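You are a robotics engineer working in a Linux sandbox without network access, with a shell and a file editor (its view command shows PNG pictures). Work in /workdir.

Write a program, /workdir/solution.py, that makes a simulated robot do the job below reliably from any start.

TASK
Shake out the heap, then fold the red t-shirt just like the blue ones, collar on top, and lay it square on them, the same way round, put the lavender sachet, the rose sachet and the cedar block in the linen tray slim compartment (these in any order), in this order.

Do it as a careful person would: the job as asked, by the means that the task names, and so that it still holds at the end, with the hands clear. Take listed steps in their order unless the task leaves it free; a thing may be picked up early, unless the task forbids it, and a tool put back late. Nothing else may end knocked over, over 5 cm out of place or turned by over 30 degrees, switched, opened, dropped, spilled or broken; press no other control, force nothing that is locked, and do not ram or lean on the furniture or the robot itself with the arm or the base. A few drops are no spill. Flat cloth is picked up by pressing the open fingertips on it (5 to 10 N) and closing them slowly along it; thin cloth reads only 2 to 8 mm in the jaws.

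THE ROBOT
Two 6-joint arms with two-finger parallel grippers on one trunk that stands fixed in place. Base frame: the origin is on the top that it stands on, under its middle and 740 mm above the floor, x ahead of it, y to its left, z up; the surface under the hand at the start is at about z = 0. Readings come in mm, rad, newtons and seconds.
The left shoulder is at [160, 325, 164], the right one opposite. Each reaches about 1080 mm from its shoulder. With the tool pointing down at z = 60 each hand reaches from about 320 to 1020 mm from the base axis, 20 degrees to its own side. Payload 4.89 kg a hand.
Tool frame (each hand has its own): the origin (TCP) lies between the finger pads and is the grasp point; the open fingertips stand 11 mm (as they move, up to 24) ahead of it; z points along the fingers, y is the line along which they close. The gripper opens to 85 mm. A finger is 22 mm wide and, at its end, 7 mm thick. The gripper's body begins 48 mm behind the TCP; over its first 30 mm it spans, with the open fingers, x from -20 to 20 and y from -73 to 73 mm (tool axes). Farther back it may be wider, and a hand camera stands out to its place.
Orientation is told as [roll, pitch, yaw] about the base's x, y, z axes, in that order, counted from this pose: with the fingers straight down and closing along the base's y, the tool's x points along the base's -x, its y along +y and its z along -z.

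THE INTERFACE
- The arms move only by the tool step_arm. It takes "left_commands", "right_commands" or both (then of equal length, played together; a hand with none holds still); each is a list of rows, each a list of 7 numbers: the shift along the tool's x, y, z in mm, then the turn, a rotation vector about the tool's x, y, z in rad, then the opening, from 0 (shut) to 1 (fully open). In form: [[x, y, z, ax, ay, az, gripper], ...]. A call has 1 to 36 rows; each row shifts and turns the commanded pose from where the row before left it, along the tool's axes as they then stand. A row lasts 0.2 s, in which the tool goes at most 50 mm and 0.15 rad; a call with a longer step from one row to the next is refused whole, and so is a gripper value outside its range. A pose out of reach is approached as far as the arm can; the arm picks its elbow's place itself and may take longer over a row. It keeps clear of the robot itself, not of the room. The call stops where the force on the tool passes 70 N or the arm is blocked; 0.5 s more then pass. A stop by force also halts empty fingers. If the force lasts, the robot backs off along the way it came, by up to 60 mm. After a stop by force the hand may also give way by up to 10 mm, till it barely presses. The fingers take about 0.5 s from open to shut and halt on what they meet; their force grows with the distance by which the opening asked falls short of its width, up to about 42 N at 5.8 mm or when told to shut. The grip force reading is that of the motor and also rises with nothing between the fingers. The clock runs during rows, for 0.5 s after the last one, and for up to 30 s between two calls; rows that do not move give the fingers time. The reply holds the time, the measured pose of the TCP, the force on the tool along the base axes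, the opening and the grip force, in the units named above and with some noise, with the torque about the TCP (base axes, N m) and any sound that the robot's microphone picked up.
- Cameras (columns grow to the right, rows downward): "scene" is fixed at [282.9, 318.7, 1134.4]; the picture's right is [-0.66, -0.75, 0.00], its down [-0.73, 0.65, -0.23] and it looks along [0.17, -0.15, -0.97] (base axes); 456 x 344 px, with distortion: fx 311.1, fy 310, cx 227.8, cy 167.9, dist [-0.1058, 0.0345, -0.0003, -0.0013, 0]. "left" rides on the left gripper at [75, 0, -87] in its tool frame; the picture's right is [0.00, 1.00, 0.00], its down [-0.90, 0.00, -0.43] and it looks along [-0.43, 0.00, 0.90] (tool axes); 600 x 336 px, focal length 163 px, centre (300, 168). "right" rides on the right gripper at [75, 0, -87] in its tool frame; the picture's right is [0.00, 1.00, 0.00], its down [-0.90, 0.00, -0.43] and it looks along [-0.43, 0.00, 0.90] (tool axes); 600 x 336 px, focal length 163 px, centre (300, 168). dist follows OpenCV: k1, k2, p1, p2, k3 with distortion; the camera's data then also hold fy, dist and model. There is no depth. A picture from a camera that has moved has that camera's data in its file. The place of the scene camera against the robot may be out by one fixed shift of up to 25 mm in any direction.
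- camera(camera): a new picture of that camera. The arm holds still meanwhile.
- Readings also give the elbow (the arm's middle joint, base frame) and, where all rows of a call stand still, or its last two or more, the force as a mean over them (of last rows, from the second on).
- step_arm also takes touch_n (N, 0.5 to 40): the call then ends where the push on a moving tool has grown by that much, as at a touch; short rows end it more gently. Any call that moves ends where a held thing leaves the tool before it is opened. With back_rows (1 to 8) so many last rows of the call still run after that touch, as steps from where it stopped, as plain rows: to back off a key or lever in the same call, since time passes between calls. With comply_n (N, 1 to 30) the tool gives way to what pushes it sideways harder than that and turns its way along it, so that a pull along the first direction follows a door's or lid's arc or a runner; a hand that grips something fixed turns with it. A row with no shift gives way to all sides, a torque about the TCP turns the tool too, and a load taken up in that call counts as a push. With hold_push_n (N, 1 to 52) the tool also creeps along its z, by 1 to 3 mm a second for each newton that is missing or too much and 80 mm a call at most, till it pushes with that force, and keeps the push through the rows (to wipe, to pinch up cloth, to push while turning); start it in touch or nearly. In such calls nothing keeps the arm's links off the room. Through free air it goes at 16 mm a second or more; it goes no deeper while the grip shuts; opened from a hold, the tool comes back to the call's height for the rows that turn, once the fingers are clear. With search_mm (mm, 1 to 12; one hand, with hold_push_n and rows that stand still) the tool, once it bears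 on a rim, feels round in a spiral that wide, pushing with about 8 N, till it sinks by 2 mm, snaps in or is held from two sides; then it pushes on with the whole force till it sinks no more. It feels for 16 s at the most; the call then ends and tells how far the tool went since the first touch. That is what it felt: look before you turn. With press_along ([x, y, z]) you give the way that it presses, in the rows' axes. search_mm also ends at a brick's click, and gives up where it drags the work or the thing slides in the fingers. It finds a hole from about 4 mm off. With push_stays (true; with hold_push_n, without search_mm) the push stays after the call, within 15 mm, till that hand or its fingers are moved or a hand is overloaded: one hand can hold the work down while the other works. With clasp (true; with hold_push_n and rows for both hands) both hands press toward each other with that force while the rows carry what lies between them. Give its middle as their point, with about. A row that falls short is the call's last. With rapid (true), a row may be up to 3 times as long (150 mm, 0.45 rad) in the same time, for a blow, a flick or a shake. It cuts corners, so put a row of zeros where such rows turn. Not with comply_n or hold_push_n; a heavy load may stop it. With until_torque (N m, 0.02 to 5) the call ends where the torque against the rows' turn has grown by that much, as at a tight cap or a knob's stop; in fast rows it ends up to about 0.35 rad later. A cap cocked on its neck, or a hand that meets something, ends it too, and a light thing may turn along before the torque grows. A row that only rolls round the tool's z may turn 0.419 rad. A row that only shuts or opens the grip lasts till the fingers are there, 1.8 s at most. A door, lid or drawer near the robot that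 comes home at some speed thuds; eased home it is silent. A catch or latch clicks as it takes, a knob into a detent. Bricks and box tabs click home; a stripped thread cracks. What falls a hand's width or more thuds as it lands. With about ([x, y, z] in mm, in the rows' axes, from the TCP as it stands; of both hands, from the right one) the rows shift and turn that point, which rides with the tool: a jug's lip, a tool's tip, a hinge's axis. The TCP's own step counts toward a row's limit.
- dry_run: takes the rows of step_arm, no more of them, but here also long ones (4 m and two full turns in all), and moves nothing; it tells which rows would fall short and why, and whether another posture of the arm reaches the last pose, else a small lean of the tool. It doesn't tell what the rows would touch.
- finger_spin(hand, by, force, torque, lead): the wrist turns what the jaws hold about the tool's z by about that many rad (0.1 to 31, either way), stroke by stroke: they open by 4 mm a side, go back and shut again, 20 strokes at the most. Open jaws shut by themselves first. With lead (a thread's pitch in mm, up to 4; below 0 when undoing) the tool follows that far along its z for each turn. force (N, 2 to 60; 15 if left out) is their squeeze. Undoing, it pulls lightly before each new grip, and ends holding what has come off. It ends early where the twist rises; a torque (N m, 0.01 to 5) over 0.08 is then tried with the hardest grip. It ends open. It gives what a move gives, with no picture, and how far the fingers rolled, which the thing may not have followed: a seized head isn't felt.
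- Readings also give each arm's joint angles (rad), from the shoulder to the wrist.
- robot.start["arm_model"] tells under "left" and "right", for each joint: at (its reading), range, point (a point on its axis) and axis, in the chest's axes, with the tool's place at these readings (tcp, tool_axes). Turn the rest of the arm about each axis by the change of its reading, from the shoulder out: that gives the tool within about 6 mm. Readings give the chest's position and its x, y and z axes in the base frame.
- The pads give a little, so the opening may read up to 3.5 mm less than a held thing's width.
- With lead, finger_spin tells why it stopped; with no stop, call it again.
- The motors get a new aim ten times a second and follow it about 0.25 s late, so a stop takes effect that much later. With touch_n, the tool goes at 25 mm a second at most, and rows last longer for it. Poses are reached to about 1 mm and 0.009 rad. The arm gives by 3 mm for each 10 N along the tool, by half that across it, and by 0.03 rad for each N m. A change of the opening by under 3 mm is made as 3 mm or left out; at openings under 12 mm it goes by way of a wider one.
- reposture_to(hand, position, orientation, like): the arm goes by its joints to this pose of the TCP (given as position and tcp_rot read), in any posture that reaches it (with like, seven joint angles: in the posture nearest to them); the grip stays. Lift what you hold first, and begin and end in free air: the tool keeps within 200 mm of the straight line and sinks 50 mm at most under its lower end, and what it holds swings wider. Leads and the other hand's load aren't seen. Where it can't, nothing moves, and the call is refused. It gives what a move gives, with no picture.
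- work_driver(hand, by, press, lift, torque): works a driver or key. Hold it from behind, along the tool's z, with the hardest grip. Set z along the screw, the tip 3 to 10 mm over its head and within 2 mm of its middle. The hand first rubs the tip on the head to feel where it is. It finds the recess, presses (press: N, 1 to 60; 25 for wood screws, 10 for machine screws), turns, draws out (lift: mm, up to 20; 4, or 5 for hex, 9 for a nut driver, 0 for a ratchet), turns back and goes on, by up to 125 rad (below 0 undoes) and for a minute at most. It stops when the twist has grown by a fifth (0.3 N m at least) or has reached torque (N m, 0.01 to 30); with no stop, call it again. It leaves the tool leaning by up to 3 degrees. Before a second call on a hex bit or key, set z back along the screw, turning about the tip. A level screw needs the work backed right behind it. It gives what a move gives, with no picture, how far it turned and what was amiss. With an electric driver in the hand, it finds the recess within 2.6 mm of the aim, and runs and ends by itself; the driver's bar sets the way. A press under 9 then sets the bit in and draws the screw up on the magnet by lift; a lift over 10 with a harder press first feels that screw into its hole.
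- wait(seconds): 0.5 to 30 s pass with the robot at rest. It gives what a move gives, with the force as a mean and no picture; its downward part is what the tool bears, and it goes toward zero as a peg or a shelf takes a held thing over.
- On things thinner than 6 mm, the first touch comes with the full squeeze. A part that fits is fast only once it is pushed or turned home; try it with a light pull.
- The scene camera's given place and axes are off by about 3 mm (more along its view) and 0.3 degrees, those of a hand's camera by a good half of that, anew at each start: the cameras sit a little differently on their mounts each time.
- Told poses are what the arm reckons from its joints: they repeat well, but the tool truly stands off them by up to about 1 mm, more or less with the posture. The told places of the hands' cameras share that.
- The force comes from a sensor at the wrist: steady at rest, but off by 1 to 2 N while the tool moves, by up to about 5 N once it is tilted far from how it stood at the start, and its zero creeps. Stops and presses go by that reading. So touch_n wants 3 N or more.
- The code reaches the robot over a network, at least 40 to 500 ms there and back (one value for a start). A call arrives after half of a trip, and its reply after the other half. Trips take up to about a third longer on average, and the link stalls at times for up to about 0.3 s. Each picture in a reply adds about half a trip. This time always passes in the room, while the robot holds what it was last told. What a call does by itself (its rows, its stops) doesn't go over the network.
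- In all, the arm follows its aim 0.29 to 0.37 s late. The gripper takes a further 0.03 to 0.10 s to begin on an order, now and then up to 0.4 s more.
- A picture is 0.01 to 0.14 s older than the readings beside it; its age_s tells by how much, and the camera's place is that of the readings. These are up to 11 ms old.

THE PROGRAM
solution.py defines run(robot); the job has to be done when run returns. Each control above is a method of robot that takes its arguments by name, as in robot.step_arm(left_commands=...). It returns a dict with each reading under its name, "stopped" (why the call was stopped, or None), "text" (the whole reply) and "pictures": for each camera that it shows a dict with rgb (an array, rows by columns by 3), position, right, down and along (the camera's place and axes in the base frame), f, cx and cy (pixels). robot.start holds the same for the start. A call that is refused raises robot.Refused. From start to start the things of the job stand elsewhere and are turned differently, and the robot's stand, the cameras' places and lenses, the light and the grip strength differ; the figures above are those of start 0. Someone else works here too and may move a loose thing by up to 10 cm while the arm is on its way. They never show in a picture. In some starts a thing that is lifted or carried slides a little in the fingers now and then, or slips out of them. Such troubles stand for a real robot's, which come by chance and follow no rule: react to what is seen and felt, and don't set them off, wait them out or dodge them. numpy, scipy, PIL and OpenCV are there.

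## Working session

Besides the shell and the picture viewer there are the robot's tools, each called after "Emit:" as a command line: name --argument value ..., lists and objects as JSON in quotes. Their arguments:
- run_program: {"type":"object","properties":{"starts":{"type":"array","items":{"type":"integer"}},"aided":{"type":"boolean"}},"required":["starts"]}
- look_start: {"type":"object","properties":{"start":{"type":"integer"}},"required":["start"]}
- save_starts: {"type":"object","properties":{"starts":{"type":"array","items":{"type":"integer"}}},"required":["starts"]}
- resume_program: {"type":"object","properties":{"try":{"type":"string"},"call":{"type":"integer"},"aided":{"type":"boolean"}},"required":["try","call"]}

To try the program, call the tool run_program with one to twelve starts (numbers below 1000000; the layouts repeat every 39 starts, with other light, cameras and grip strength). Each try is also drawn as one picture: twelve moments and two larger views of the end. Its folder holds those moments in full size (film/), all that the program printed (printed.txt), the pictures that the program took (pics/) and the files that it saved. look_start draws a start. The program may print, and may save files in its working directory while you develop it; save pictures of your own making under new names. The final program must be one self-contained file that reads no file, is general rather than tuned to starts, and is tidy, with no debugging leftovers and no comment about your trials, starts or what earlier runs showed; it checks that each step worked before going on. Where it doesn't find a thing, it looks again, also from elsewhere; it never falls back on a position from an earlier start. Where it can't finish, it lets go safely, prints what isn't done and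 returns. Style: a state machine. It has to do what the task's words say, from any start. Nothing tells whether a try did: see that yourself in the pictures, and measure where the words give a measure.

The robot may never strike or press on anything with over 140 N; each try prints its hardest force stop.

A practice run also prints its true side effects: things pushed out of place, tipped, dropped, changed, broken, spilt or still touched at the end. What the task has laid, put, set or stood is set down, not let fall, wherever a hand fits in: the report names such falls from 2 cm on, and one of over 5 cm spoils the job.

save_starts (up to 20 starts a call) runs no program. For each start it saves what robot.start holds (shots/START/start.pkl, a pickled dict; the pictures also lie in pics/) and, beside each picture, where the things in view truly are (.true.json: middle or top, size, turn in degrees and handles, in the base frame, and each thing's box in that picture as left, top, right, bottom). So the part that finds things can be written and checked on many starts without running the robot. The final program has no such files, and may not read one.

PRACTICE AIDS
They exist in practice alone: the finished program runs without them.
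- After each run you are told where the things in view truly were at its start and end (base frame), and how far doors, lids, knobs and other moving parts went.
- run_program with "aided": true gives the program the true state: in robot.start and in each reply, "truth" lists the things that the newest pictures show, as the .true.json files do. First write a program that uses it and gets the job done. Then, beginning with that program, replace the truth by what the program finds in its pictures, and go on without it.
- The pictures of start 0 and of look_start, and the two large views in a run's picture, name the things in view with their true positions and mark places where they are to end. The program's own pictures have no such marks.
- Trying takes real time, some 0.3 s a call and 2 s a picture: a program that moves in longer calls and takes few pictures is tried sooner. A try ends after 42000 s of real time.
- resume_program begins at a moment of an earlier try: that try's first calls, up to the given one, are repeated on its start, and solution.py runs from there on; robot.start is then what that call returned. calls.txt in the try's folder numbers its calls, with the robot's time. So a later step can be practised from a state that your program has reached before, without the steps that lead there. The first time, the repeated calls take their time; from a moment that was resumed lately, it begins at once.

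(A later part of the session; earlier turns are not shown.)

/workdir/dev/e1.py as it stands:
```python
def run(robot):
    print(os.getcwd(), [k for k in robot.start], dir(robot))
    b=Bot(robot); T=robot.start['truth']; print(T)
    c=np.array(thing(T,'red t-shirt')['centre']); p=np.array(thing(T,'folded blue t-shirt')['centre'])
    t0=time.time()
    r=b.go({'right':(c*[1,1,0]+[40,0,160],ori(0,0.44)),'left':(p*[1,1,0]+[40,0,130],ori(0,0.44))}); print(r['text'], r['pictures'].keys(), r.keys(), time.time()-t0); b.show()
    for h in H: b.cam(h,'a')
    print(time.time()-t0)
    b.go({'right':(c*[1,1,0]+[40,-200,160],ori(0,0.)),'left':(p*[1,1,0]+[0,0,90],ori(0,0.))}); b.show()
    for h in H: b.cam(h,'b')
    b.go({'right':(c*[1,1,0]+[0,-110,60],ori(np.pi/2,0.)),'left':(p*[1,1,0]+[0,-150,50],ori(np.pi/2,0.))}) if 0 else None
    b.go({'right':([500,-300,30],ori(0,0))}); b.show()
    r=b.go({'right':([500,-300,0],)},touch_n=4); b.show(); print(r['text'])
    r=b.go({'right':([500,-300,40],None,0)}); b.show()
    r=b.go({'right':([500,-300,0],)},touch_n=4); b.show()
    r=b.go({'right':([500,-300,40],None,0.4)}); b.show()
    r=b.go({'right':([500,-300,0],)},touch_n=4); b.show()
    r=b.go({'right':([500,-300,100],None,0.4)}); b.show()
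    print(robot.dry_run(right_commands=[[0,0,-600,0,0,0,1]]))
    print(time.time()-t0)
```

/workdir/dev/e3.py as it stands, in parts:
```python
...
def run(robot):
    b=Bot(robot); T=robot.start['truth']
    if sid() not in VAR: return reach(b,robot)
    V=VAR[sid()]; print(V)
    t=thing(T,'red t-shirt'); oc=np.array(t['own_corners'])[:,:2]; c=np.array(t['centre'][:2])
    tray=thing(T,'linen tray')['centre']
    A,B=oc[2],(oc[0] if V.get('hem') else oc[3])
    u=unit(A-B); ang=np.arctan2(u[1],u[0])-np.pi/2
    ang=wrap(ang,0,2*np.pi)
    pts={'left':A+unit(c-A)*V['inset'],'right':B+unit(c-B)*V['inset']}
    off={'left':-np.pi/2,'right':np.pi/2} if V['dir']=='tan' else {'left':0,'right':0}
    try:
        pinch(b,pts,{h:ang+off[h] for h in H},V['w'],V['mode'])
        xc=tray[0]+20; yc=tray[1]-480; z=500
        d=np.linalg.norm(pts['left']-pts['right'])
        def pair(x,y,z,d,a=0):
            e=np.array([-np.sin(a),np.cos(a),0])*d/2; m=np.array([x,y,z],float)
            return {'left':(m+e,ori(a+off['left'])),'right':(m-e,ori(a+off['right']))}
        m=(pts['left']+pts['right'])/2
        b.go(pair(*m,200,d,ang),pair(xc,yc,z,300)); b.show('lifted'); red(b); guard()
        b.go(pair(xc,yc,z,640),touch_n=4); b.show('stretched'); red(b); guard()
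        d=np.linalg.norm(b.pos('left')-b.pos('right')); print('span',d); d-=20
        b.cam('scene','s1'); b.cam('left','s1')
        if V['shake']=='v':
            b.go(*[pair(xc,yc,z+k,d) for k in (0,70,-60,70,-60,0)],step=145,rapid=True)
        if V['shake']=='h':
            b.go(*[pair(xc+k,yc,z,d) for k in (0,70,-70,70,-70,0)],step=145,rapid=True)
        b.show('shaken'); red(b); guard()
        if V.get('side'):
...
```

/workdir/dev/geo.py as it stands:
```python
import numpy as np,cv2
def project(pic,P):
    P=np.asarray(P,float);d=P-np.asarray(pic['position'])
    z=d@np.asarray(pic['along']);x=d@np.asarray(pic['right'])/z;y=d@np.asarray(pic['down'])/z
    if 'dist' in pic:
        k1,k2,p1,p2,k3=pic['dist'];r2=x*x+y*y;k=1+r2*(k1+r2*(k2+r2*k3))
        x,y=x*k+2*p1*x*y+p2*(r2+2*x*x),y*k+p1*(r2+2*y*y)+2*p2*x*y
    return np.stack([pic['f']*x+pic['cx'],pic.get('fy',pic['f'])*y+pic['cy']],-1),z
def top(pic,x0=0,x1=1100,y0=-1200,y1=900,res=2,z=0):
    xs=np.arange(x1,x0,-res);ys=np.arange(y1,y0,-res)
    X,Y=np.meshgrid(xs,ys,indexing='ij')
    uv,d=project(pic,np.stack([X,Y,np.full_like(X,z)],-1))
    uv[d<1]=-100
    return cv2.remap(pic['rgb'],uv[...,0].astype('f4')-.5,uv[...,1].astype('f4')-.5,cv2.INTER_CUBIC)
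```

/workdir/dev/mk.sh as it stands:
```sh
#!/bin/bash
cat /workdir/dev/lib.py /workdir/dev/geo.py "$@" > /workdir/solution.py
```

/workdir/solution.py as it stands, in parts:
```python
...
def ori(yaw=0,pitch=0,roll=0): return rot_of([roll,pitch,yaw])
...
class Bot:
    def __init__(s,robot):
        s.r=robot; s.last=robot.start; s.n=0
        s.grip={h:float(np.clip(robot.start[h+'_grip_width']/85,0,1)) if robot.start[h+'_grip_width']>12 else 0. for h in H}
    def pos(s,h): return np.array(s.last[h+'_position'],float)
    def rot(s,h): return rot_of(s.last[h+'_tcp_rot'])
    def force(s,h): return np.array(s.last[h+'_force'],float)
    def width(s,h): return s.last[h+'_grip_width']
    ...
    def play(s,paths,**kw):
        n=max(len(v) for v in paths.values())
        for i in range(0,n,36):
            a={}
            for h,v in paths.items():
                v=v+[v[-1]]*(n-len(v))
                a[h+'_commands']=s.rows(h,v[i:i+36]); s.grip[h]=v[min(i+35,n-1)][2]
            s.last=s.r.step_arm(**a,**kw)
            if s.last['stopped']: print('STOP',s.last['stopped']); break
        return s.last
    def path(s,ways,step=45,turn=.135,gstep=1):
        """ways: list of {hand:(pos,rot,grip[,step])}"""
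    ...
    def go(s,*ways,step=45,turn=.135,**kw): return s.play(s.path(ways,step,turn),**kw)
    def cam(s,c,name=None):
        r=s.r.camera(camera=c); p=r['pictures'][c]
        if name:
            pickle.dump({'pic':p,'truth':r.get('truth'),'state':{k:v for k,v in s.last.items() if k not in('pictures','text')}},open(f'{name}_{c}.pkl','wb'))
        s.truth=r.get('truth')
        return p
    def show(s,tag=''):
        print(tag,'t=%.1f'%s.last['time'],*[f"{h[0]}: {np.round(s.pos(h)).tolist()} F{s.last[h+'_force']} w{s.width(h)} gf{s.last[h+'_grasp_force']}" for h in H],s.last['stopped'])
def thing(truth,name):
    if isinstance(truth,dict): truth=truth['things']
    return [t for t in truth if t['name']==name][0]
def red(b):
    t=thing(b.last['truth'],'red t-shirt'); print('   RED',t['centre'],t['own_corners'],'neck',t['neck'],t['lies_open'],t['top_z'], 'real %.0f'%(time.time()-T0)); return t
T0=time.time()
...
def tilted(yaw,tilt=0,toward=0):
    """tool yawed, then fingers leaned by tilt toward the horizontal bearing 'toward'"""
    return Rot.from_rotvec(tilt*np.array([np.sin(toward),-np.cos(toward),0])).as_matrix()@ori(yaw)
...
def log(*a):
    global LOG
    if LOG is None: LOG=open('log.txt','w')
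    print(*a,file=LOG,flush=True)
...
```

View /workdir/dev/v.png

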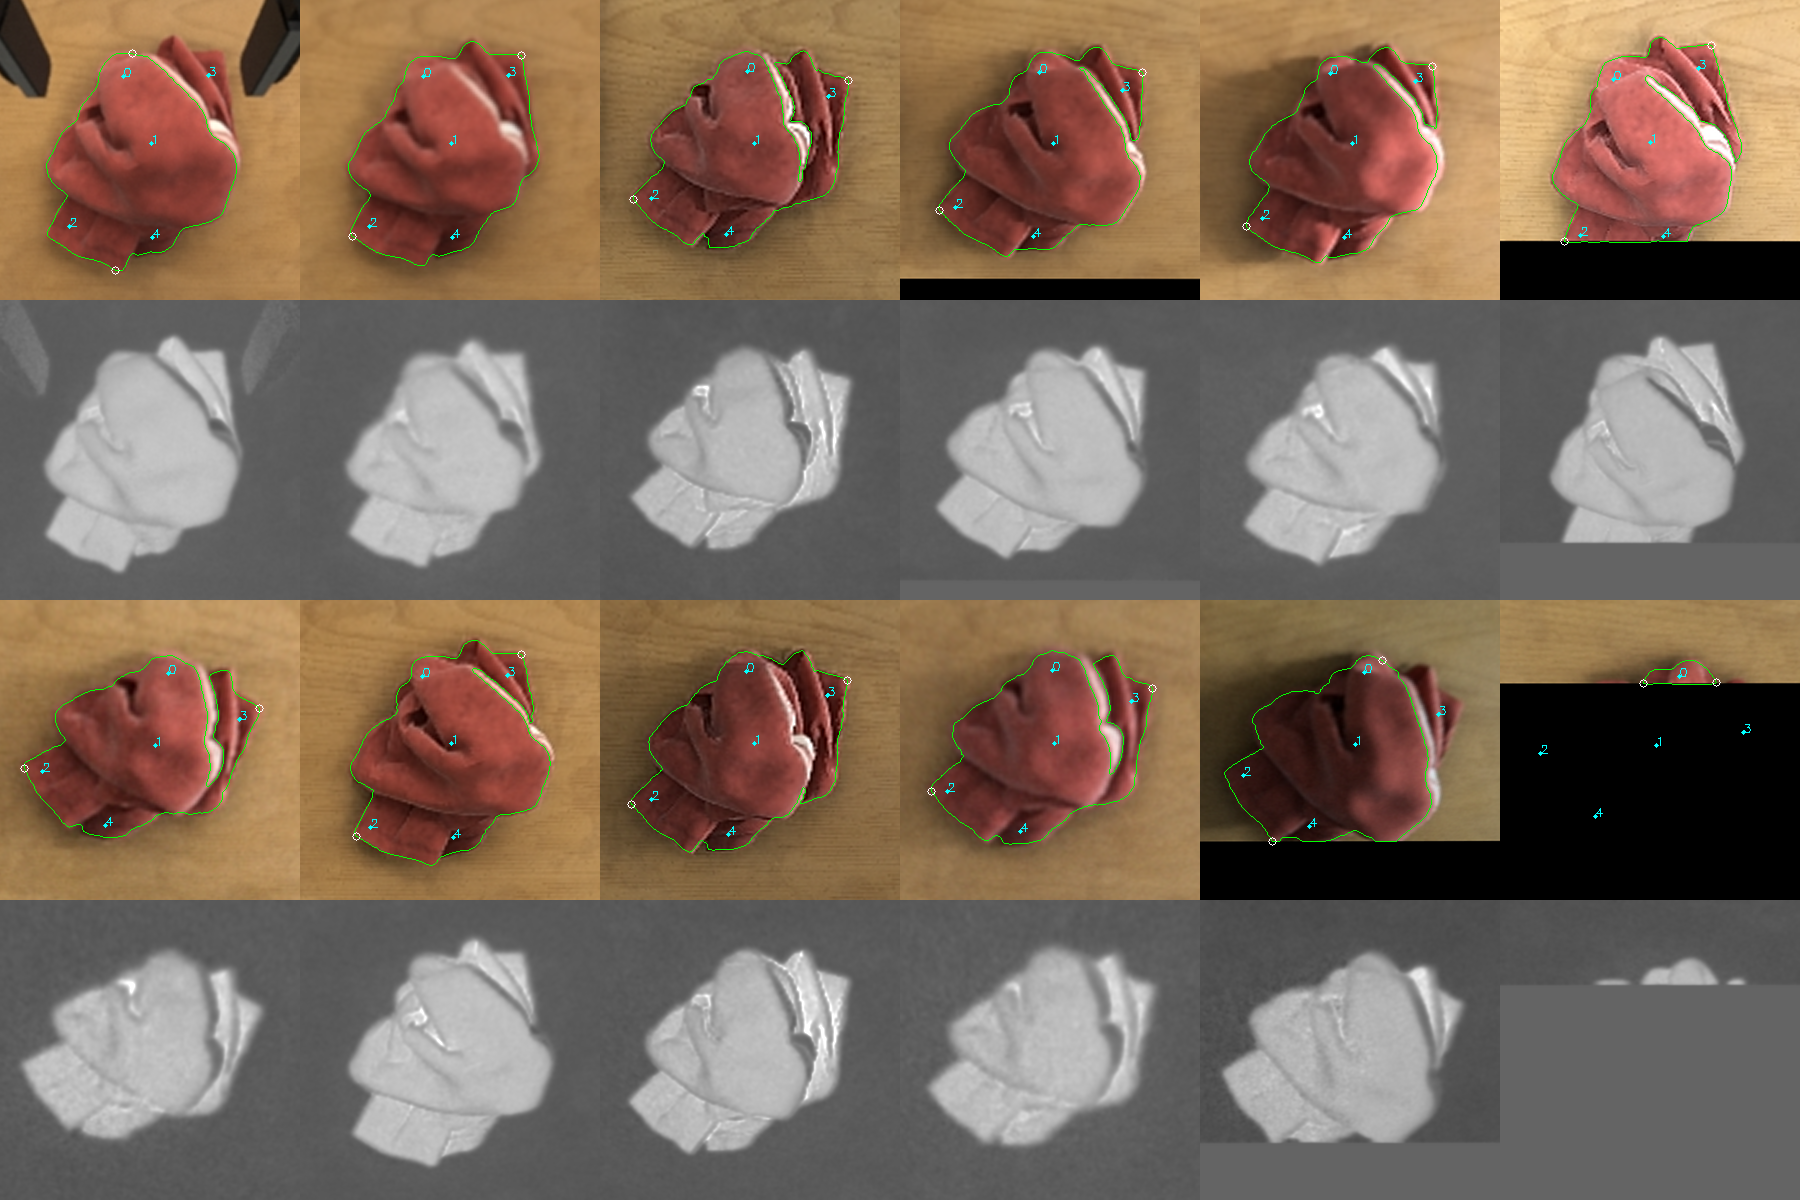

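```bash
cd /workdir; cat > dev/see.py <<'E'
RES=2.
GX=np.arange(1100,60,-RES); GY=np.arange(900,-760,-RES)
GRID=np.stack(np.meshgrid(GX,GY,indexing='ij'),-1).astype('f4')
FINGERS=np.array([(217,183),(251,183),(251,222),(243,266),(357,266),(351,218),(351,183),(384,183),(418,234),(474,234),(578,336),(27,336),(131,234),(186,234)])
def to_xy(c): c=np.asarray(c,float); return np.stack([GX[0]-c[...,1]*RES,GY[0]-c[...,0]*RES],-1)
def to_px(p): p=np.asarray(p,float); return np.stack([(GY[0]-p[...,1])/RES,(GX[0]-p[...,0])/RES],-1)
def rectify(pic,z):
    pos,r,d,a=(np.asarray(pic[k],float) for k in('position','right','down','along'))
    K=np.array([[pic['f'],0,pic['cx']-.5],[0,pic['f'],pic['cy']-.5],[0,0,1]])
    M=K@np.array([r,d,a])@np.array([[0,-RES,GX[0]-pos[0]],[-RES,0,GY[0]-pos[1]],[0,0,z-pos[2]]])
    size=(len(GY),len(GX)); fl=cv2.WARP_INVERSE_MAP
    im=cv2.warpPerspective(pic['rgb'],M,size,flags=fl|cv2.INTER_CUBIC)
    ok=np.ones(pic['rgb'].shape[:2],'u1'); cv2.fillPoly(ok,[FINGERS],0); ok[:2]=0
    ok=cv2.warpPerspective(ok,M,size,flags=fl|cv2.INTER_NEAREST)>0
    rel=GRID-pos[:2].astype('f4'); ok&=rel@a[:2].astype('f4')+(z-pos[2])*a[2]>20
    slant=np.hypot(rel[...,0],rel[...,1])/(pos[2]-z)
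    return im,np.where(ok&(slant<1.6),slant,np.inf)
def mosaic(pics,z):
    out,best=rectify(pics[0],z)
    for p in pics[1:]:
        im,s=rectify(p,z); k=s<best; out[k]=im[k]; best=np.minimum(best,s)
    out[~np.isfinite(best)]=0
    return out,np.isfinite(best)
def redness(im):
    f=cv2.GaussianBlur(im.astype('f4'),(0,0),.8);r,g,b=f[...,0],f[...,1],f[...,2]
    return (r-2*g+b)/(r+g+b+30),(r-b)/(r+g+b+30)
def outline(im):
    k,s=redness(im); m=((k>.10)&(s>.1)).astype('u1')
    m=cv2.morphologyEx(m,cv2.MORPH_OPEN,np.ones((2,2),'u1'),anchor=(0,0)) if 0 else m
    m=cv2.morphologyEx(m,cv2.MORPH_CLOSE,cv2.getStructuringElement(cv2.MORPH_ELLIPSE,(9,9)))
    cs,_=cv2.findContours(m,cv2.RETR_EXTERNAL,cv2.CHAIN_APPROX_NONE)
    return to_xy(max(cs,key=cv2.contourArea)[:,0])
E
cat > dev/e5.py <<'E'
VAR={
 7:dict(U=3,w=45,ins=18,slide=0,sh=140,up='ext',C='collar2',rg=0),
 8:dict(U=3,w=34,ins=13,slide=1,sh=140,up='top',C='fold2',rg=1),
 10:dict(U=3,w=34,ins=25,slide=0,sh=110,up='ext',C='side2',rg=0),
 0:dict(U=3,w=45,ins=18,slide=1,sh=110,up='top',C='fold1',rg=1),
 1:dict(U=3,w=34,ins=13,slide=0,sh=140,up='top',C='collar1',rg=0),
 2:dict(U=3,w=45,ins=31,slide=1,sh=140,up='ext',C='left1',rg=1),
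 3:dict(U=3,w=26,ins=10,slide=0,sh=125,up='top',C='fold1',rg=0),
 13:dict(U=2,w=45,ins=18,slide=0,sh=140,up='top',C='collar2',rg=1),
 17:dict(U=2,w=34,ins=13,slide=1,sh=140,up='ext',C='side2',rg=0),
 20:dict(U=2,w=34,ins=25,slide=1,sh=140,up='top',C='fold1',rg=0),
 26:dict(U=2,w=45,ins=31,slide=0,sh=140,up='ext',C='collar1',rg=1),
 30:dict(U=2,w=34,ins=13,slide=0,sh=140,up='ext',C='fold2',rg=1),
}
SIDE={'left':1,'right':-1}
def perp(e): return np.array([-e[1],e[0]])
def ang(v): return float(np.arctan2(v[1],v[0]))
class X(Bot):
    def note(s,tag):
        t=thing(s.last['truth'],'red t-shirt') if any(q['name']=='red t-shirt' for q in s.last['truth']) else None
        f=lambda v:str(np.round(v).astype(int).tolist()).replace(' ','')
        extra=[l for l in s.last['text'].split('\n') if not l.startswith(('time','left_','right_','chest','left joints','right joints'))]
        log(f"{tag} t={s.last['time']:.1f} R{time.time()-T0:.0f}",*[f"{h[0]}{f(s.pos(h))} F{f(s.force(h))} w{s.width(h)} g{s.last[h+'_grasp_force']}" for h in H],' '.join(extra)[:160])
        if t: log('      oc',f(t['own_corners']),'n',f(t['neck']),t['lies_open'],t['top_z']); s.t=t
        if time.time()-T0>6000: raise SystemExit
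    def look(s,x,y,name,z=360,first=(),zz=5):
        s.go(*first,{h:([x,y+110*SIDE[h],z],ori(-SIDE[h]*np.pi/2),1) for h in H}); s.note('look '+name)
        im,ok=mosaic([s.cam(h,name) for h in H],zz); s.last['truth']=s.truth; s.note('seen')
        cv2.imwrite(name+'.png',im[...,::-1]); return outline(im)
    def pinch(s,G,w,slide,rg,z0=0,push=7,pref=None):
        g=w/85; yaw={h:wrap(ang(G[h][1])-np.pi/2,-SIDE[h]*.6 if pref is None else pref[h]) for h in G}
        s.go({h:(P(G[h][0],z0+150),ori(yaw[h]),g) for h in G},{h:(P(G[h][0],z0+tip(w)+9),) for h in G}); s.note('above')
        n=6 if slide else 4; a={}
        for h in G:
            d=s.rot(h).T@P(G[h][1],0)*(w/2-2)/n*slide
            a[h+'_commands']=[[0,0,0,0,0,0,g]]*2+[[d[0],d[1],0,0,0,0,g*(1-(k+1)/n)] for k in range(n)]+[[0,0,0,0,0,0,0]]*slide; s.grip[h]=0.
        s.last=s.r.step_arm(**a,hold_push_n=push); s.note('pinched')
        if rg:
            s.go({h:(s.pos(h)+[0,0,6],None,0.04) for h in G},{h:(s.pos(h)+[0,0,12],None,0) for h in G},{'n':1}); s.note('regrip')
        return yaw
    def release(s,hs,out):
        p={h:s.pos(h) for h in hs}
        return [{h:(p[h]+[0,0,3],None,.45) for h in hs},{h:(p[h]+[0,0,8],) for h in hs},{h:(p[h]+[0,0,14],) for h in hs},{h:(p[h]+P(out*10,70),) for h in hs},{h:(p[h]+P(out*10,160),) for h in hs}]
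def run(robot):
    try: main(robot)
    except SystemExit: log('exit')
def main(robot):
    b=X(robot); V=VAR[sid()]; log(V); T=robot.start['truth']; w,ins=V['w'],V['ins']
    c=np.array(thing(T,'red t-shirt')['centre'][:2]); tray=thing(T,'linen tray'); pile=[t for t in T if t['name']=='folded blue t-shirt' and t['centre'][2]>30][0]
    ta=np.radians(tray['yaw']); yc=min(-120,tray['centre'][1]-130*abs(np.sin(ta))-180*abs(np.cos(ta))-270); log('yc',yc)
    pin=lambda G,**k:b.pinch(G,w,V['slide'],V['rg'],**k)
    def hang(G,yaw,far=False,stretch=False,shake=True):
        A,B=b.pos('left')[:2],b.pos('right')[:2]; d=np.linalg.norm(A-B); a0=ang(A-B)-np.pi/2; a0=wrap(a0,0,2*np.pi)
        def pair(x,z,t=0): return {h:([x,yc+SIDE[h]*d/2,z],tilted(yaw[h]-a0,t)) for h in H}
        up={h:(b.pos(h)+[0,0,150],) for h in H}
        b.go(up,pair(360,500)); b.note('lifted')
        if stretch:
            d=560; b.go(pair(360,500),touch_n=3); b.note('stretched'); d=np.linalg.norm(b.pos('left')-b.pos('right'))-15
        if shake:
            b.go(*[pair(360+k,500) for k in (0,60,-40,60,-40)],step=145,rapid=True); b.note('shaken')
        if far:
            b.go(pair(770,495,1.),{'n':2},pair(370,70,.2),pair(340,32))
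        else: b.go(pair(320,490),pair(740,70),pair(775,32))
        b.note('laid'); return b.release(H,np.array([-1. if far else 1,0]))
    O=b.look(c[0],c[1],'0heap',z=330)
    hull=O[cv2.convexHull(O.astype('f4'),returnPoints=False)[:,0]]; D=np.linalg.norm(hull[:,None]-hull[None],axis=2); i,j=np.unravel_index(D.argmax(),D.shape)
    A,B=sorted([hull[i],hull[j]],key=lambda p:-p[1]+.3*p[0]); u=unit(B-A); log('ends',A,B)
    hi=ins+8
    G={'left':(A+u*hi,u),'right':(B-u*hi,-u)}
    yaw=pin(G,pref={h:ang(-u)-np.pi/2 for h in H}); rel=hang(G,yaw,stretch=True)
    O=b.look(600,yc,'1sleeve',first=rel)
    def frame():
        oc=np.array(b.t['own_corners'])[:,:2]; o=(oc[0]+oc[1])/2; e=perp(unit(oc[0]-oc[1])); W=np.linalg.norm(oc[0]-oc[1])
        if e@(np.array(b.t['centre'][:2])-o)<0: e=-e
        log('frame',o.round(),round(ang(e),3),round(W)); return o,e,perp(e),W
    o,e,n,W=frame()
    if W<270: return log('hem not open')
    def two(pts,d): a,bb=sorted(pts,key=lambda p:-p[1]); return {'left':(a,d),'right':(bb,d)}
    G=two([o+e*ins+k*n*(W/2-18) for k in(1,-1)],e)
    yaw=pin(G); rel=hang(G,yaw,far=V['U']==2,shake=sid()%2==0)
    O=b.look(550,yc,'2hem',first=rel); o,e,n,W=frame()
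    def top_at(O,o,e,n,v,hw=8):
        uv=np.stack([(O-o)@e,(O-o)@n],1); return uv[abs(uv[:,1]-v)<hw,0].max()
    if V['U']==3:
        if b.t['lies_open']<.6: return log('not open')
        G=two([o+n*v+e*(top_at(O,o,e,n,v,4)-ins) for v in(V['sh'],-V['sh'])],-e)
        yaw=pin(G); rel=hang(G,yaw,shake=sid()%2==1)
        O=b.look(550,yc,'3shoulder',first=rel); o,e,n,W=frame()
    if b.t['lies_open']<.7 or e[0]<.8: return log('not open')
    L=top_at(O,o,e,n,0,90); log('L',L)
    for k,name in ((-1,'4side'),(1,'5side')):
        uv=np.stack([(O-o)@e,(O-o)@n*k],1)
        band=lambda a,bb:uv[(uv[:,0]>a)&(uv[:,0]<bb)]
        ex=lambda q:q[q[:,1].argmax()]
        lo=ex(band(30,40)); hi=ex(band(L-150,L-40)) if V['up']=='ext' else ex(band(L-85,L-75))
        vf=94 if k<0 else 189+band(60,250)[:,1].min()
        log('side',lo,hi,vf)
        pt=lambda q,v:o+e*q[0]+n*k*v
        G={'left':(pt(lo,lo[1]-ins),-n*k),'right':(pt(hi,hi[1]-ins),-n*k)}
        yaw=pin(G,pref={h:0 for h in H}); ways=[]
        for th in np.linspace(0,np.pi,11)[1:]:
            wy={}
            for h,q in (('left',lo),('right',hi)):
                v0=(b.pos(h)[:2]-o)@n*k; d=v0-vf-3
                wy[h]=(P(pt(q,vf+3+d*np.cos(th)),30+.8*d*np.sin(th)+8*th/np.pi),)
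            ways.append(wy)
        b.go(*ways); b.note('folded')
        O=b.look(550,yc,name,z=300,first=b.release(H,-n*k),zz=8)
    uv=np.stack([(O-o)@e,(O-o)@n],1); mid=uv[(uv[:,0]>60)&(uv[:,0]<L-60),1]; vm=(mid.max()+mid.min())/2; L=top_at(O,o,e,n,vm,90); log('strip',mid.min(),mid.max(),L)
    G=two([o+n*v+e*(top_at(O,o,e,n,v,4)-ins) for v in(vm+70,vm-70)],-e)
    yaw=pin(G,z0=5); uf=L-229+6; ways=[]
    for th in np.linspace(0,np.pi,15)[1:]:
        wy={}
        for h in H:
            q=b.pos(h)[:2]; u0=(q-o)@e; d=u0-uf
            wy[h]=(P(q+e*(d*np.cos(th)-d),34+.85*d*np.sin(th)+14*th/np.pi),)
        ways.append(wy)
    b.go(*ways); b.note('halved')
    O=b.look(440,yc,'6half',z=250,first=b.release(H,-e),zz=12)
    uv=np.stack([(O-o)@e,(O-o)@n],1); lo,hi=uv.min(0),uv.max(0); log('packet',lo,hi); m=o+e*(lo[0]+hi[0])/2+n*(lo[1]+hi[1])/2; hl,hw=(hi-lo)/2
    pa=np.radians(pile['yaw']-90); E=np.array([np.cos(pa),np.sin(pa)]); N=perp(E); M=np.array(pile['centre'][:2]); da=pa-ang(e)
    C=V['C']; wc=60 if w>40 else 48; ic=wc/2-5
    bottom=lambda v:uv[abs(uv[:,1]-(lo[1]+hi[1])/2-v)<6,0].min()-(lo[0]+hi[0])/2
    S={'collar2':{'left':((bottom(65)+ic,65),(1,0)),'right':((bottom(-65)+ic,-65),(1,0))},'collar1':{'left':((bottom(0)+ic,0),(1,0))},
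       'fold2':{'left':((hl-ic,65),(-1,0)),'right':((hl-ic,-65),(-1,0))},'fold1':{'left':((hl-ic,0),(-1,0))},
       'side2':{'left':((-35,hw-ic),(0,-1)),'right':((-35,ic-hw),(0,1))},'left1':{'left':((-20,hw-ic),(0,-1))}}[C]
    if len(S)==1: b.go({'right':([450,yc-330,300],)})
    G={h:(m+e*q[0]+n*q[1],e*d[0]+n*d[1]) for h,(q,d) in S.items()}
    yaw=b.pinch(G,wc,V['slide'],V['rg'],z0=12,push=9)
    rel={h:np.array([(b.pos(h)[:2]-m)@e,(b.pos(h)[:2]-m)@n]) for h in S}
    here=lambda du,dv,z:{h:(P(m+e*(rel[h][0]+du)+n*(rel[h][1]+dv),z),) for h in S}
    there=lambda du,dv,z:{h:(P(M+E*(rel[h][0]+du)+N*(rel[h][1]+dv),z),ori(yaw[h]+da)) for h in S}
    d=np.array(S['left'][1],float); Lh={'c':215,'f':210,'s':0,'l':170}[C[0]]
    if C=='side2':
        b.go(here(0,0,230)); b.note('lifted'); b.cam('scene','7air')
        b.go(there(90,0,240),there(70,0,180),there(0,0,85),step=30)
    else:
        b.go(here(*(d*Lh*.7),Lh+100)); b.note('lifted'); b.cam('scene','7air')
        b.go(there(*(d*Lh),Lh+100),{'n':2},there(*(d*Lh),Lh+70),there(*(d*15),105),there(0,0,85),step=30)
    b.note('placed')
    O=b.look(M[0],M[1]-40,'8pile',z=260,first=b.release(list(S),-(E*d[0]+N*d[1])),zz=55)
    uv=np.stack([(O-M)@E,(O-M)@N],1); log('onpile',uv.min(0),uv.max(0)); log(b.last['truth'])
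E
cat > dev/mock.py <<'E'
import sys,os,pickle,json,numpy as np,cv2,tempfile
from scipy.spatial.transform import Rotation as Rot
DOWN=np.diag([-1.,1.,-1.])
class Mock:
    class Refused(Exception): pass
    def __init__(s,start,scene):
        s.start=pickle.load(open(f'/workdir/shots/{start}/start.pkl','rb')); s.scene=scene
        s.T=json.load(open(f'/workdir/shots/{start}/pics/000_scene.true.json'))['things']; s.start['truth']=s.T
        s.p={h:np.array(s.start[h+'_position']) for h in('left','right')}; s.R={h:DOWN.copy() for h in s.p}; s.g={h:1 for h in s.p}; s.t=0; s.ncam=0; s.trace=[]
    def reply(s,**k):
        d=dict(stopped=None,text='',time=s.t,pictures={},truth=s.scene(s)[1],**k)
        for h in s.p: d.update({h+'_position':s.p[h].tolist(),h+'_tcp_rot':Rot.from_matrix(s.R[h]@DOWN).as_euler('xyz').tolist(),h+'_force':[0,0,0],h+'_grip_width':max(4,s.g[h]*85),h+'_grasp_force':0})
        return d
    def step_arm(s,left_commands=None,right_commands=None,rapid=False,touch_n=None,**k):
        if left_commands and right_commands: assert len(left_commands)==len(right_commands)
        for h,rows in(('left',left_commands),('right',right_commands)):
            if not rows: continue
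            assert 1<=len(rows)<=36; json.dumps(rows)
            for r in rows:
                assert np.linalg.norm(r[:3])<=(150 if rapid else 50) and np.linalg.norm(r[3:6])<=(.45 if rapid else .15) and 0<=r[6]<=1,r
                if touch_n and s.p['left'][1]-s.p['right'][1]>400: break
                s.p[h]=s.p[h]+s.R[h]@r[:3]; s.R[h]=s.R[h]@Rot.from_rotvec(r[3:6]).as_matrix(); s.g[h]=r[6]; s.trace.append((h,s.p[h],s.R[h],s.t))
        s.t+=.8+.2*len(left_commands or right_commands); return s.reply()
    def wait(s,seconds): s.t+=seconds; return s.reply()
    def camera(s,camera):
        if camera=='scene': return dict(s.reply(),pictures=s.start['pictures'])
        s.ncam+=1; R=s.R[camera]; pos=s.p[camera]+R@[75,0,-87]; r,d,a=R@[0,1,0],R@[-.903,0,-.4298],R@[-.4298,0,.903]
        im=np.full((336,600,3),(190,140,80),'u1')
        for poly,z,col in s.scene(s)[0]:
            q=np.c_[poly,np.full(len(poly),z)]-pos; uv=np.c_[q@r/(q@a)*163+299.5,q@d/(q@a)*163+167.5]
            if (q@a).min()>10: cv2.fillPoly(im,[np.round(uv*16).astype('i4')],col,shift=4)
        return dict(s.reply(),pictures={camera:dict(rgb=im,position=pos,right=r,down=d,along=a,f=163.,cx=300.,cy=168.)})
def load(start):
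    d=f'/tmp/mock_start{start}'; os.makedirs(d,exist_ok=True); os.chdir(d); G={}; exec(open('/workdir/solution.py').read(),G); return G
E
cat > dev/m5.py <<'E'
import sys;sys.path.insert(0,'/workdir/dev');from mock import *
half=np.array([(0,160),(260,160),(250,200),(330,240),(410,150),(430,60),(415,0)],float);flat=np.vstack([half,half[::-1]*[1,-1]])
rect=lambda a,b,c,d:np.array([(a,c),(b,c),(b,d),(a,d)],float)
for st in (7,8,10,0,1,2,3,13,17,20,26,30):
    G=load(st);V=G['VAR'][st]
    seq=['heap','A']+(['up','flat'] if V['U']==3 else ['flat'])+['s1','s2','half','half']
    def scene(m):
        T=[dict(t) for t in m.T];t=T[0];k=seq[max(0,m.ncam-1)//2];tr=[q for q in T if q['name']=='linen tray'][0];yc=min(-120,tr['centre'][1]-420);o=np.array([345,yc]);sg=1
        if k=='heap': return [(np.array([(-88,98),(-100,-30),(95,-72),(80,30)])+t['centre'][:2],5,(170,70,70))],T
        if k=='up': o=np.array([780,yc]);sg=-1
        if k=='A': o=np.array([490,yc])
        p={'A':rect(0,280,-160,160),'s1':np.vstack([half,[(420,-94),(0,-94)]]),'s2':rect(0,430,-94,94),'half':rect(-10,219,-94,94)}.get(k,flat)*sg+o
        t.update(own_corners=[[*(o+[0,160]),0],[*(o-[0,160]),0]]*2,centre=[*p.mean(0),0],lies_open=.9)
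        return [(p,5,(170,70,70))],T
    m=Mock(st,scene);G['run'](m)
    w=min(m.trace,key=lambda q:G['margin'](*q[:3]));print(st,round(m.t),round(G['margin'](*w[:3])),w[0],w[1].round(),round(w[3]),open('log.txt').read().split('\n')[-3][:80])
E
dev/mk.sh dev/see.py dev/e5.py; python3 dev/m5.py
```

```text
7 113 -1 left [ 756. -141.  155.] 86 onpile [ -88.70738848 -342.76413227] [ 110.63089957 -299.78054454]
8 127 19 left [785. -44. 192.] 62 onpile [  47.94868893 -332.48332556] [ 240.22074766 -261.79020485]
10 114 13 left [785. -56. 192.] 55 onpile [ -56. -333.] [ 140. -309.]Traceback (most recent call last):
  File "/workdir/dev/m5.py", line 15, in <module>
    m=Mock(st,scene);G['run'](m)
                     ~~~~~~~~^^^
  File "<string>", line 173, in run
  File "<string>", line 269, in main
  File "<string>", line 157, in look
  File "<string>", line 128, in outline
ValueError: max() iterable argument is empty
```

```bash
cd /workdir; ls; ls dev; cat dev/lib.py; cat dev/geo.py; cat dev/see.py
```

```text
dev
pics
runs
shots
solution.py
start0
e1.py
e2.py
e3.py
e4.py
e5.py
geo.py
lib.py
load.txt
m5.py
mk.sh
mock.py
p1.py
p2.py
s2.py
s3.py
see.py
sheet.py
sheet0.png
sheet1.png
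summ.py
v.png
import numpy as np, cv2, pickle, time, os
from scipy.spatial.transform import Rotation as Rot
DOWN=np.diag([-1.,1.,-1.])
def rot_of(rpy): return Rot.from_euler('xyz',rpy).as_matrix()@DOWN
def ori(yaw=0,pitch=0,roll=0): return rot_of([roll,pitch,yaw])
H=('left','right')
class Bot:
    def __init__(s,robot):
        s.r=robot; s.last=robot.start; s.n=0
        s.grip={h:float(np.clip(robot.start[h+'_grip_width']/85,0,1)) if robot.start[h+'_grip_width']>12 else 0. for h in H}
    def pos(s,h): return np.array(s.last[h+'_position'],float)
    def rot(s,h): return rot_of(s.last[h+'_tcp_rot'])
    def force(s,h): return np.array(s.last[h+'_force'],float)
    def width(s,h): return s.last[h+'_grip_width']
    def rows(s,h,poses):
        p,R=s.pos(h),s.rot(h); out=[]
        for q,Q,g in poses:
            out.append([*map(float,R.T@(q-p)),*map(float,Rot.from_matrix(R.T@Q).as_rotvec()),float(g)])
            p,R=q,Q
        return out
    def play(s,paths,**kw):
        n=max(len(v) for v in paths.values())
        for i in range(0,n,36):
            a={}
            for h,v in paths.items():
                v=v+[v[-1]]*(n-len(v))
                a[h+'_commands']=s.rows(h,v[i:i+36]); s.grip[h]=v[min(i+35,n-1)][2]
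            s.last=s.r.step_arm(**a,**kw)
            if s.last['stopped']: print('STOP',s.last['stopped']); break
        return s.last
    def path(s,ways,step=45,turn=.135,gstep=1):
        """ways: list of {hand:(pos,rot,grip[,step])}"""
        hs=[h for h in H if any(h in w for w in ways)]
        cur={h:(s.pos(h),s.rot(h),s.grip[h]) for h in hs}; out={h:[] for h in hs}
        for w in ways:
            n=w.get('n',1); tg={}; st=w.get('step',step)
            for h in hs:
                t=list(w.get(h,()))+[None]*3
                p,R,g=cur[h]
                q=p if t[0] is None else np.array(t[0],float); Q=R if t[1] is None else t[1]; G=g if t[2] is None else t[2]
                rv=Rot.from_matrix(R.T@Q).as_rotvec(); tg[h]=(q,Q,G,rv)
                n=max(n,int(np.ceil(np.linalg.norm(q-p)/st)),int(np.ceil(np.linalg.norm(rv)/turn)))
            for h in hs:
                p,R,g=cur[h]; q,Q,G,rv=tg[h]
                for k in range(1,n+1):
                    f=k/n; out[h].append((p+(q-p)*f,R@Rot.from_rotvec(rv*f).as_matrix(),g+(G-g)*f))
                cur[h]=(q,Q,G)
        return out
    def go(s,*ways,step=45,turn=.135,**kw): return s.play(s.path(ways,step,turn),**kw)
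    def cam(s,c,name=None):
        r=s.r.camera(camera=c); p=r['pictures'][c]
        if name:
            pickle.dump({'pic':p,'truth':r.get('truth'),'state':{k:v for k,v in s.last.items() if k not in('pictures','text')}},open(f'{name}_{c}.pkl','wb'))
        s.truth=r.get('truth')
        return p
    def show(s,tag=''):
        print(tag,'t=%.1f'%s.last['time'],*[f"{h[0]}: {np.round(s.pos(h)).tolist()} F{s.last[h+'_force']} w{s.width(h)} gf{s.last[h+'_grasp_force']}" for h in H],s.last['stopped'])
def thing(truth,name):
    if isinstance(truth,dict): truth=truth['things']
    return [t for t in truth if t['name']==name][0]
def red(b):
    t=thing(b.last['truth'],'red t-shirt'); print('   RED',t['centre'],t['own_corners'],'neck',t['neck'],t['lies_open'],t['top_z'], 'real %.0f'%(time.time()-T0)); return t
T0=time.time()
def sid(): return int(os.getcwd().split('start')[-1].split('_')[0])
def unit(v): v=np.asarray(v,float); return v/np.linalg.norm(v)
def tip(w): return float(np.interp(w,[0,34,60,85],[24,23,19,11]))
def P(xy,z): return np.array([xy[0],xy[1],z],float)
def wrap(a,c=0,per=np.pi): return (a-c+per/2)%per-per/2+c
def tilted(yaw,tilt=0,toward=0):
    """tool yawed, then fingers leaned by tilt toward the horizontal bearing 'toward'"""
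    return Rot.from_rotvec(tilt*np.array([np.sin(toward),-np.cos(toward),0])).as_matrix()@ori(yaw)
def margin(h,p,R):
    s=1 if h=='left' else -1; z=R[:,2]; W=np.asarray(p,float)-242*z-[60,420*s,164]
    r=np.hypot(W[0],W[1]); th=np.arctan2(W[1],W[0])+s*np.arcsin(min(1,134/r))
    e=np.array([np.cos(th),np.sin(th),0]); n=np.array([-e[1],e[0],0]); a=unit(np.cross(z,n))
    V=W-100*a
    return 817-np.hypot(V@e,V[2])
LOG=None
def log(*a):
    global LOG
    if LOG is None: LOG=open('log.txt','w')
    print(*a,file=LOG,flush=True)
import numpy as np,cv2
def project(pic,P):
    P=np.asarray(P,float);d=P-np.asarray(pic['position'])
    z=d@np.asarray(pic['along']);x=d@np.asarray(pic['right'])/z;y=d@np.asarray(pic['down'])/z
    if 'dist' in pic:
        k1,k2,p1,p2,k3=pic['dist'];r2=x*x+y*y;k=1+r2*(k1+r2*(k2+r2*k3))
        x,y=x*k+2*p1*x*y+p2*(r2+2*x*x),y*k+p1*(r2+2*y*y)+2*p2*x*y
    return np.stack([pic['f']*x+pic['cx'],pic.get('fy',pic['f'])*y+pic['cy']],-1),z
def top(pic,x0=0,x1=1100,y0=-1200,y1=900,res=2,z=0):
    xs=np.arange(x1,x0,-res);ys=np.arange(y1,y0,-res)
    X,Y=np.meshgrid(xs,ys,indexing='ij')
    uv,d=project(pic,np.stack([X,Y,np.full_like(X,z)],-1))
    uv[d<1]=-100
    return cv2.remap(pic['rgb'],uv[...,0].astype('f4')-.5,uv[...,1].astype('f4')-.5,cv2.INTER_CUBIC)
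RES=2.
GX=np.arange(1100,60,-RES); GY=np.arange(900,-760,-RES)
GRID=np.stack(np.meshgrid(GX,GY,indexing='ij'),-1).astype('f4')
FINGERS=np.array([(217,183),(251,183),(251,222),(243,266),(357,266),(351,218),(351,183),(384,183),(418,234),(474,234),(578,336),(27,336),(131,234),(186,234)])
def to_xy(c): c=np.asarray(c,float); return np.stack([GX[0]-c[...,1]*RES,GY[0]-c[...,0]*RES],-1)
def to_px(p): p=np.asarray(p,float); return np.stack([(GY[0]-p[...,1])/RES,(GX[0]-p[...,0])/RES],-1)
def rectify(pic,z):
    pos,r,d,a=(np.asarray(pic[k],float) for k in('position','right','down','along'))
    K=np.array([[pic['f'],0,pic['cx']-.5],[0,pic['f'],pic['cy']-.5],[0,0,1]])
    M=K@np.array([r,d,a])@np.array([[0,-RES,GX[0]-pos[0]],[-RES,0,GY[0]-pos[1]],[0,0,z-pos[2]]])
    size=(len(GY),len(GX)); fl=cv2.WARP_INVERSE_MAP
    im=cv2.warpPerspective(pic['rgb'],M,size,flags=fl|cv2.INTER_CUBIC)
    ok=np.ones(pic['rgb'].shape[:2],'u1'); cv2.fillPoly(ok,[FINGERS],0); ok[:2]=0
    ok=cv2.warpPerspective(ok,M,size,flags=fl|cv2.INTER_NEAREST)>0
    rel=GRID-pos[:2].astype('f4'); ok&=rel@a[:2].astype('f4')+(z-pos[2])*a[2]>20
    slant=np.hypot(rel[...,0],rel[...,1])/(pos[2]-z)
    return im,np.where(ok&(slant<1.6),slant,np.inf)
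def mosaic(pics,z):
    out,best=rectify(pics[0],z)
    for p in pics[1:]:
        im,s=rectify(p,z); k=s<best; out[k]=im[k]; best=np.minimum(best,s)
    out[~np.isfinite(best)]=0
    return out,np.isfinite(best)
def redness(im):
    f=cv2.GaussianBlur(im.astype('f4'),(0,0),.8);r,g,b=f[...,0],f[...,1],f[...,2]
    return (r-2*g+b)/(r+g+b+30),(r-b)/(r+g+b+30)
def outline(im):
    k,s=redness(im); m=((k>.10)&(s>.1)).astype('u1')
    m=cv2.morphologyEx(m,cv2.MORPH_OPEN,np.ones((2,2),'u1'),anchor=(0,0)) if 0 else m
    m=cv2.morphologyEx(m,cv2.MORPH_CLOSE,cv2.getStructuringElement(cv2.MORPH_ELLIPSE,(9,9)))
    cs,_=cv2.findContours(m,cv2.RETR_EXTERNAL,cv2.CHAIN_APPROX_NONE)
    return to_xy(max(cs,key=cv2.contourArea)[:,0])
```

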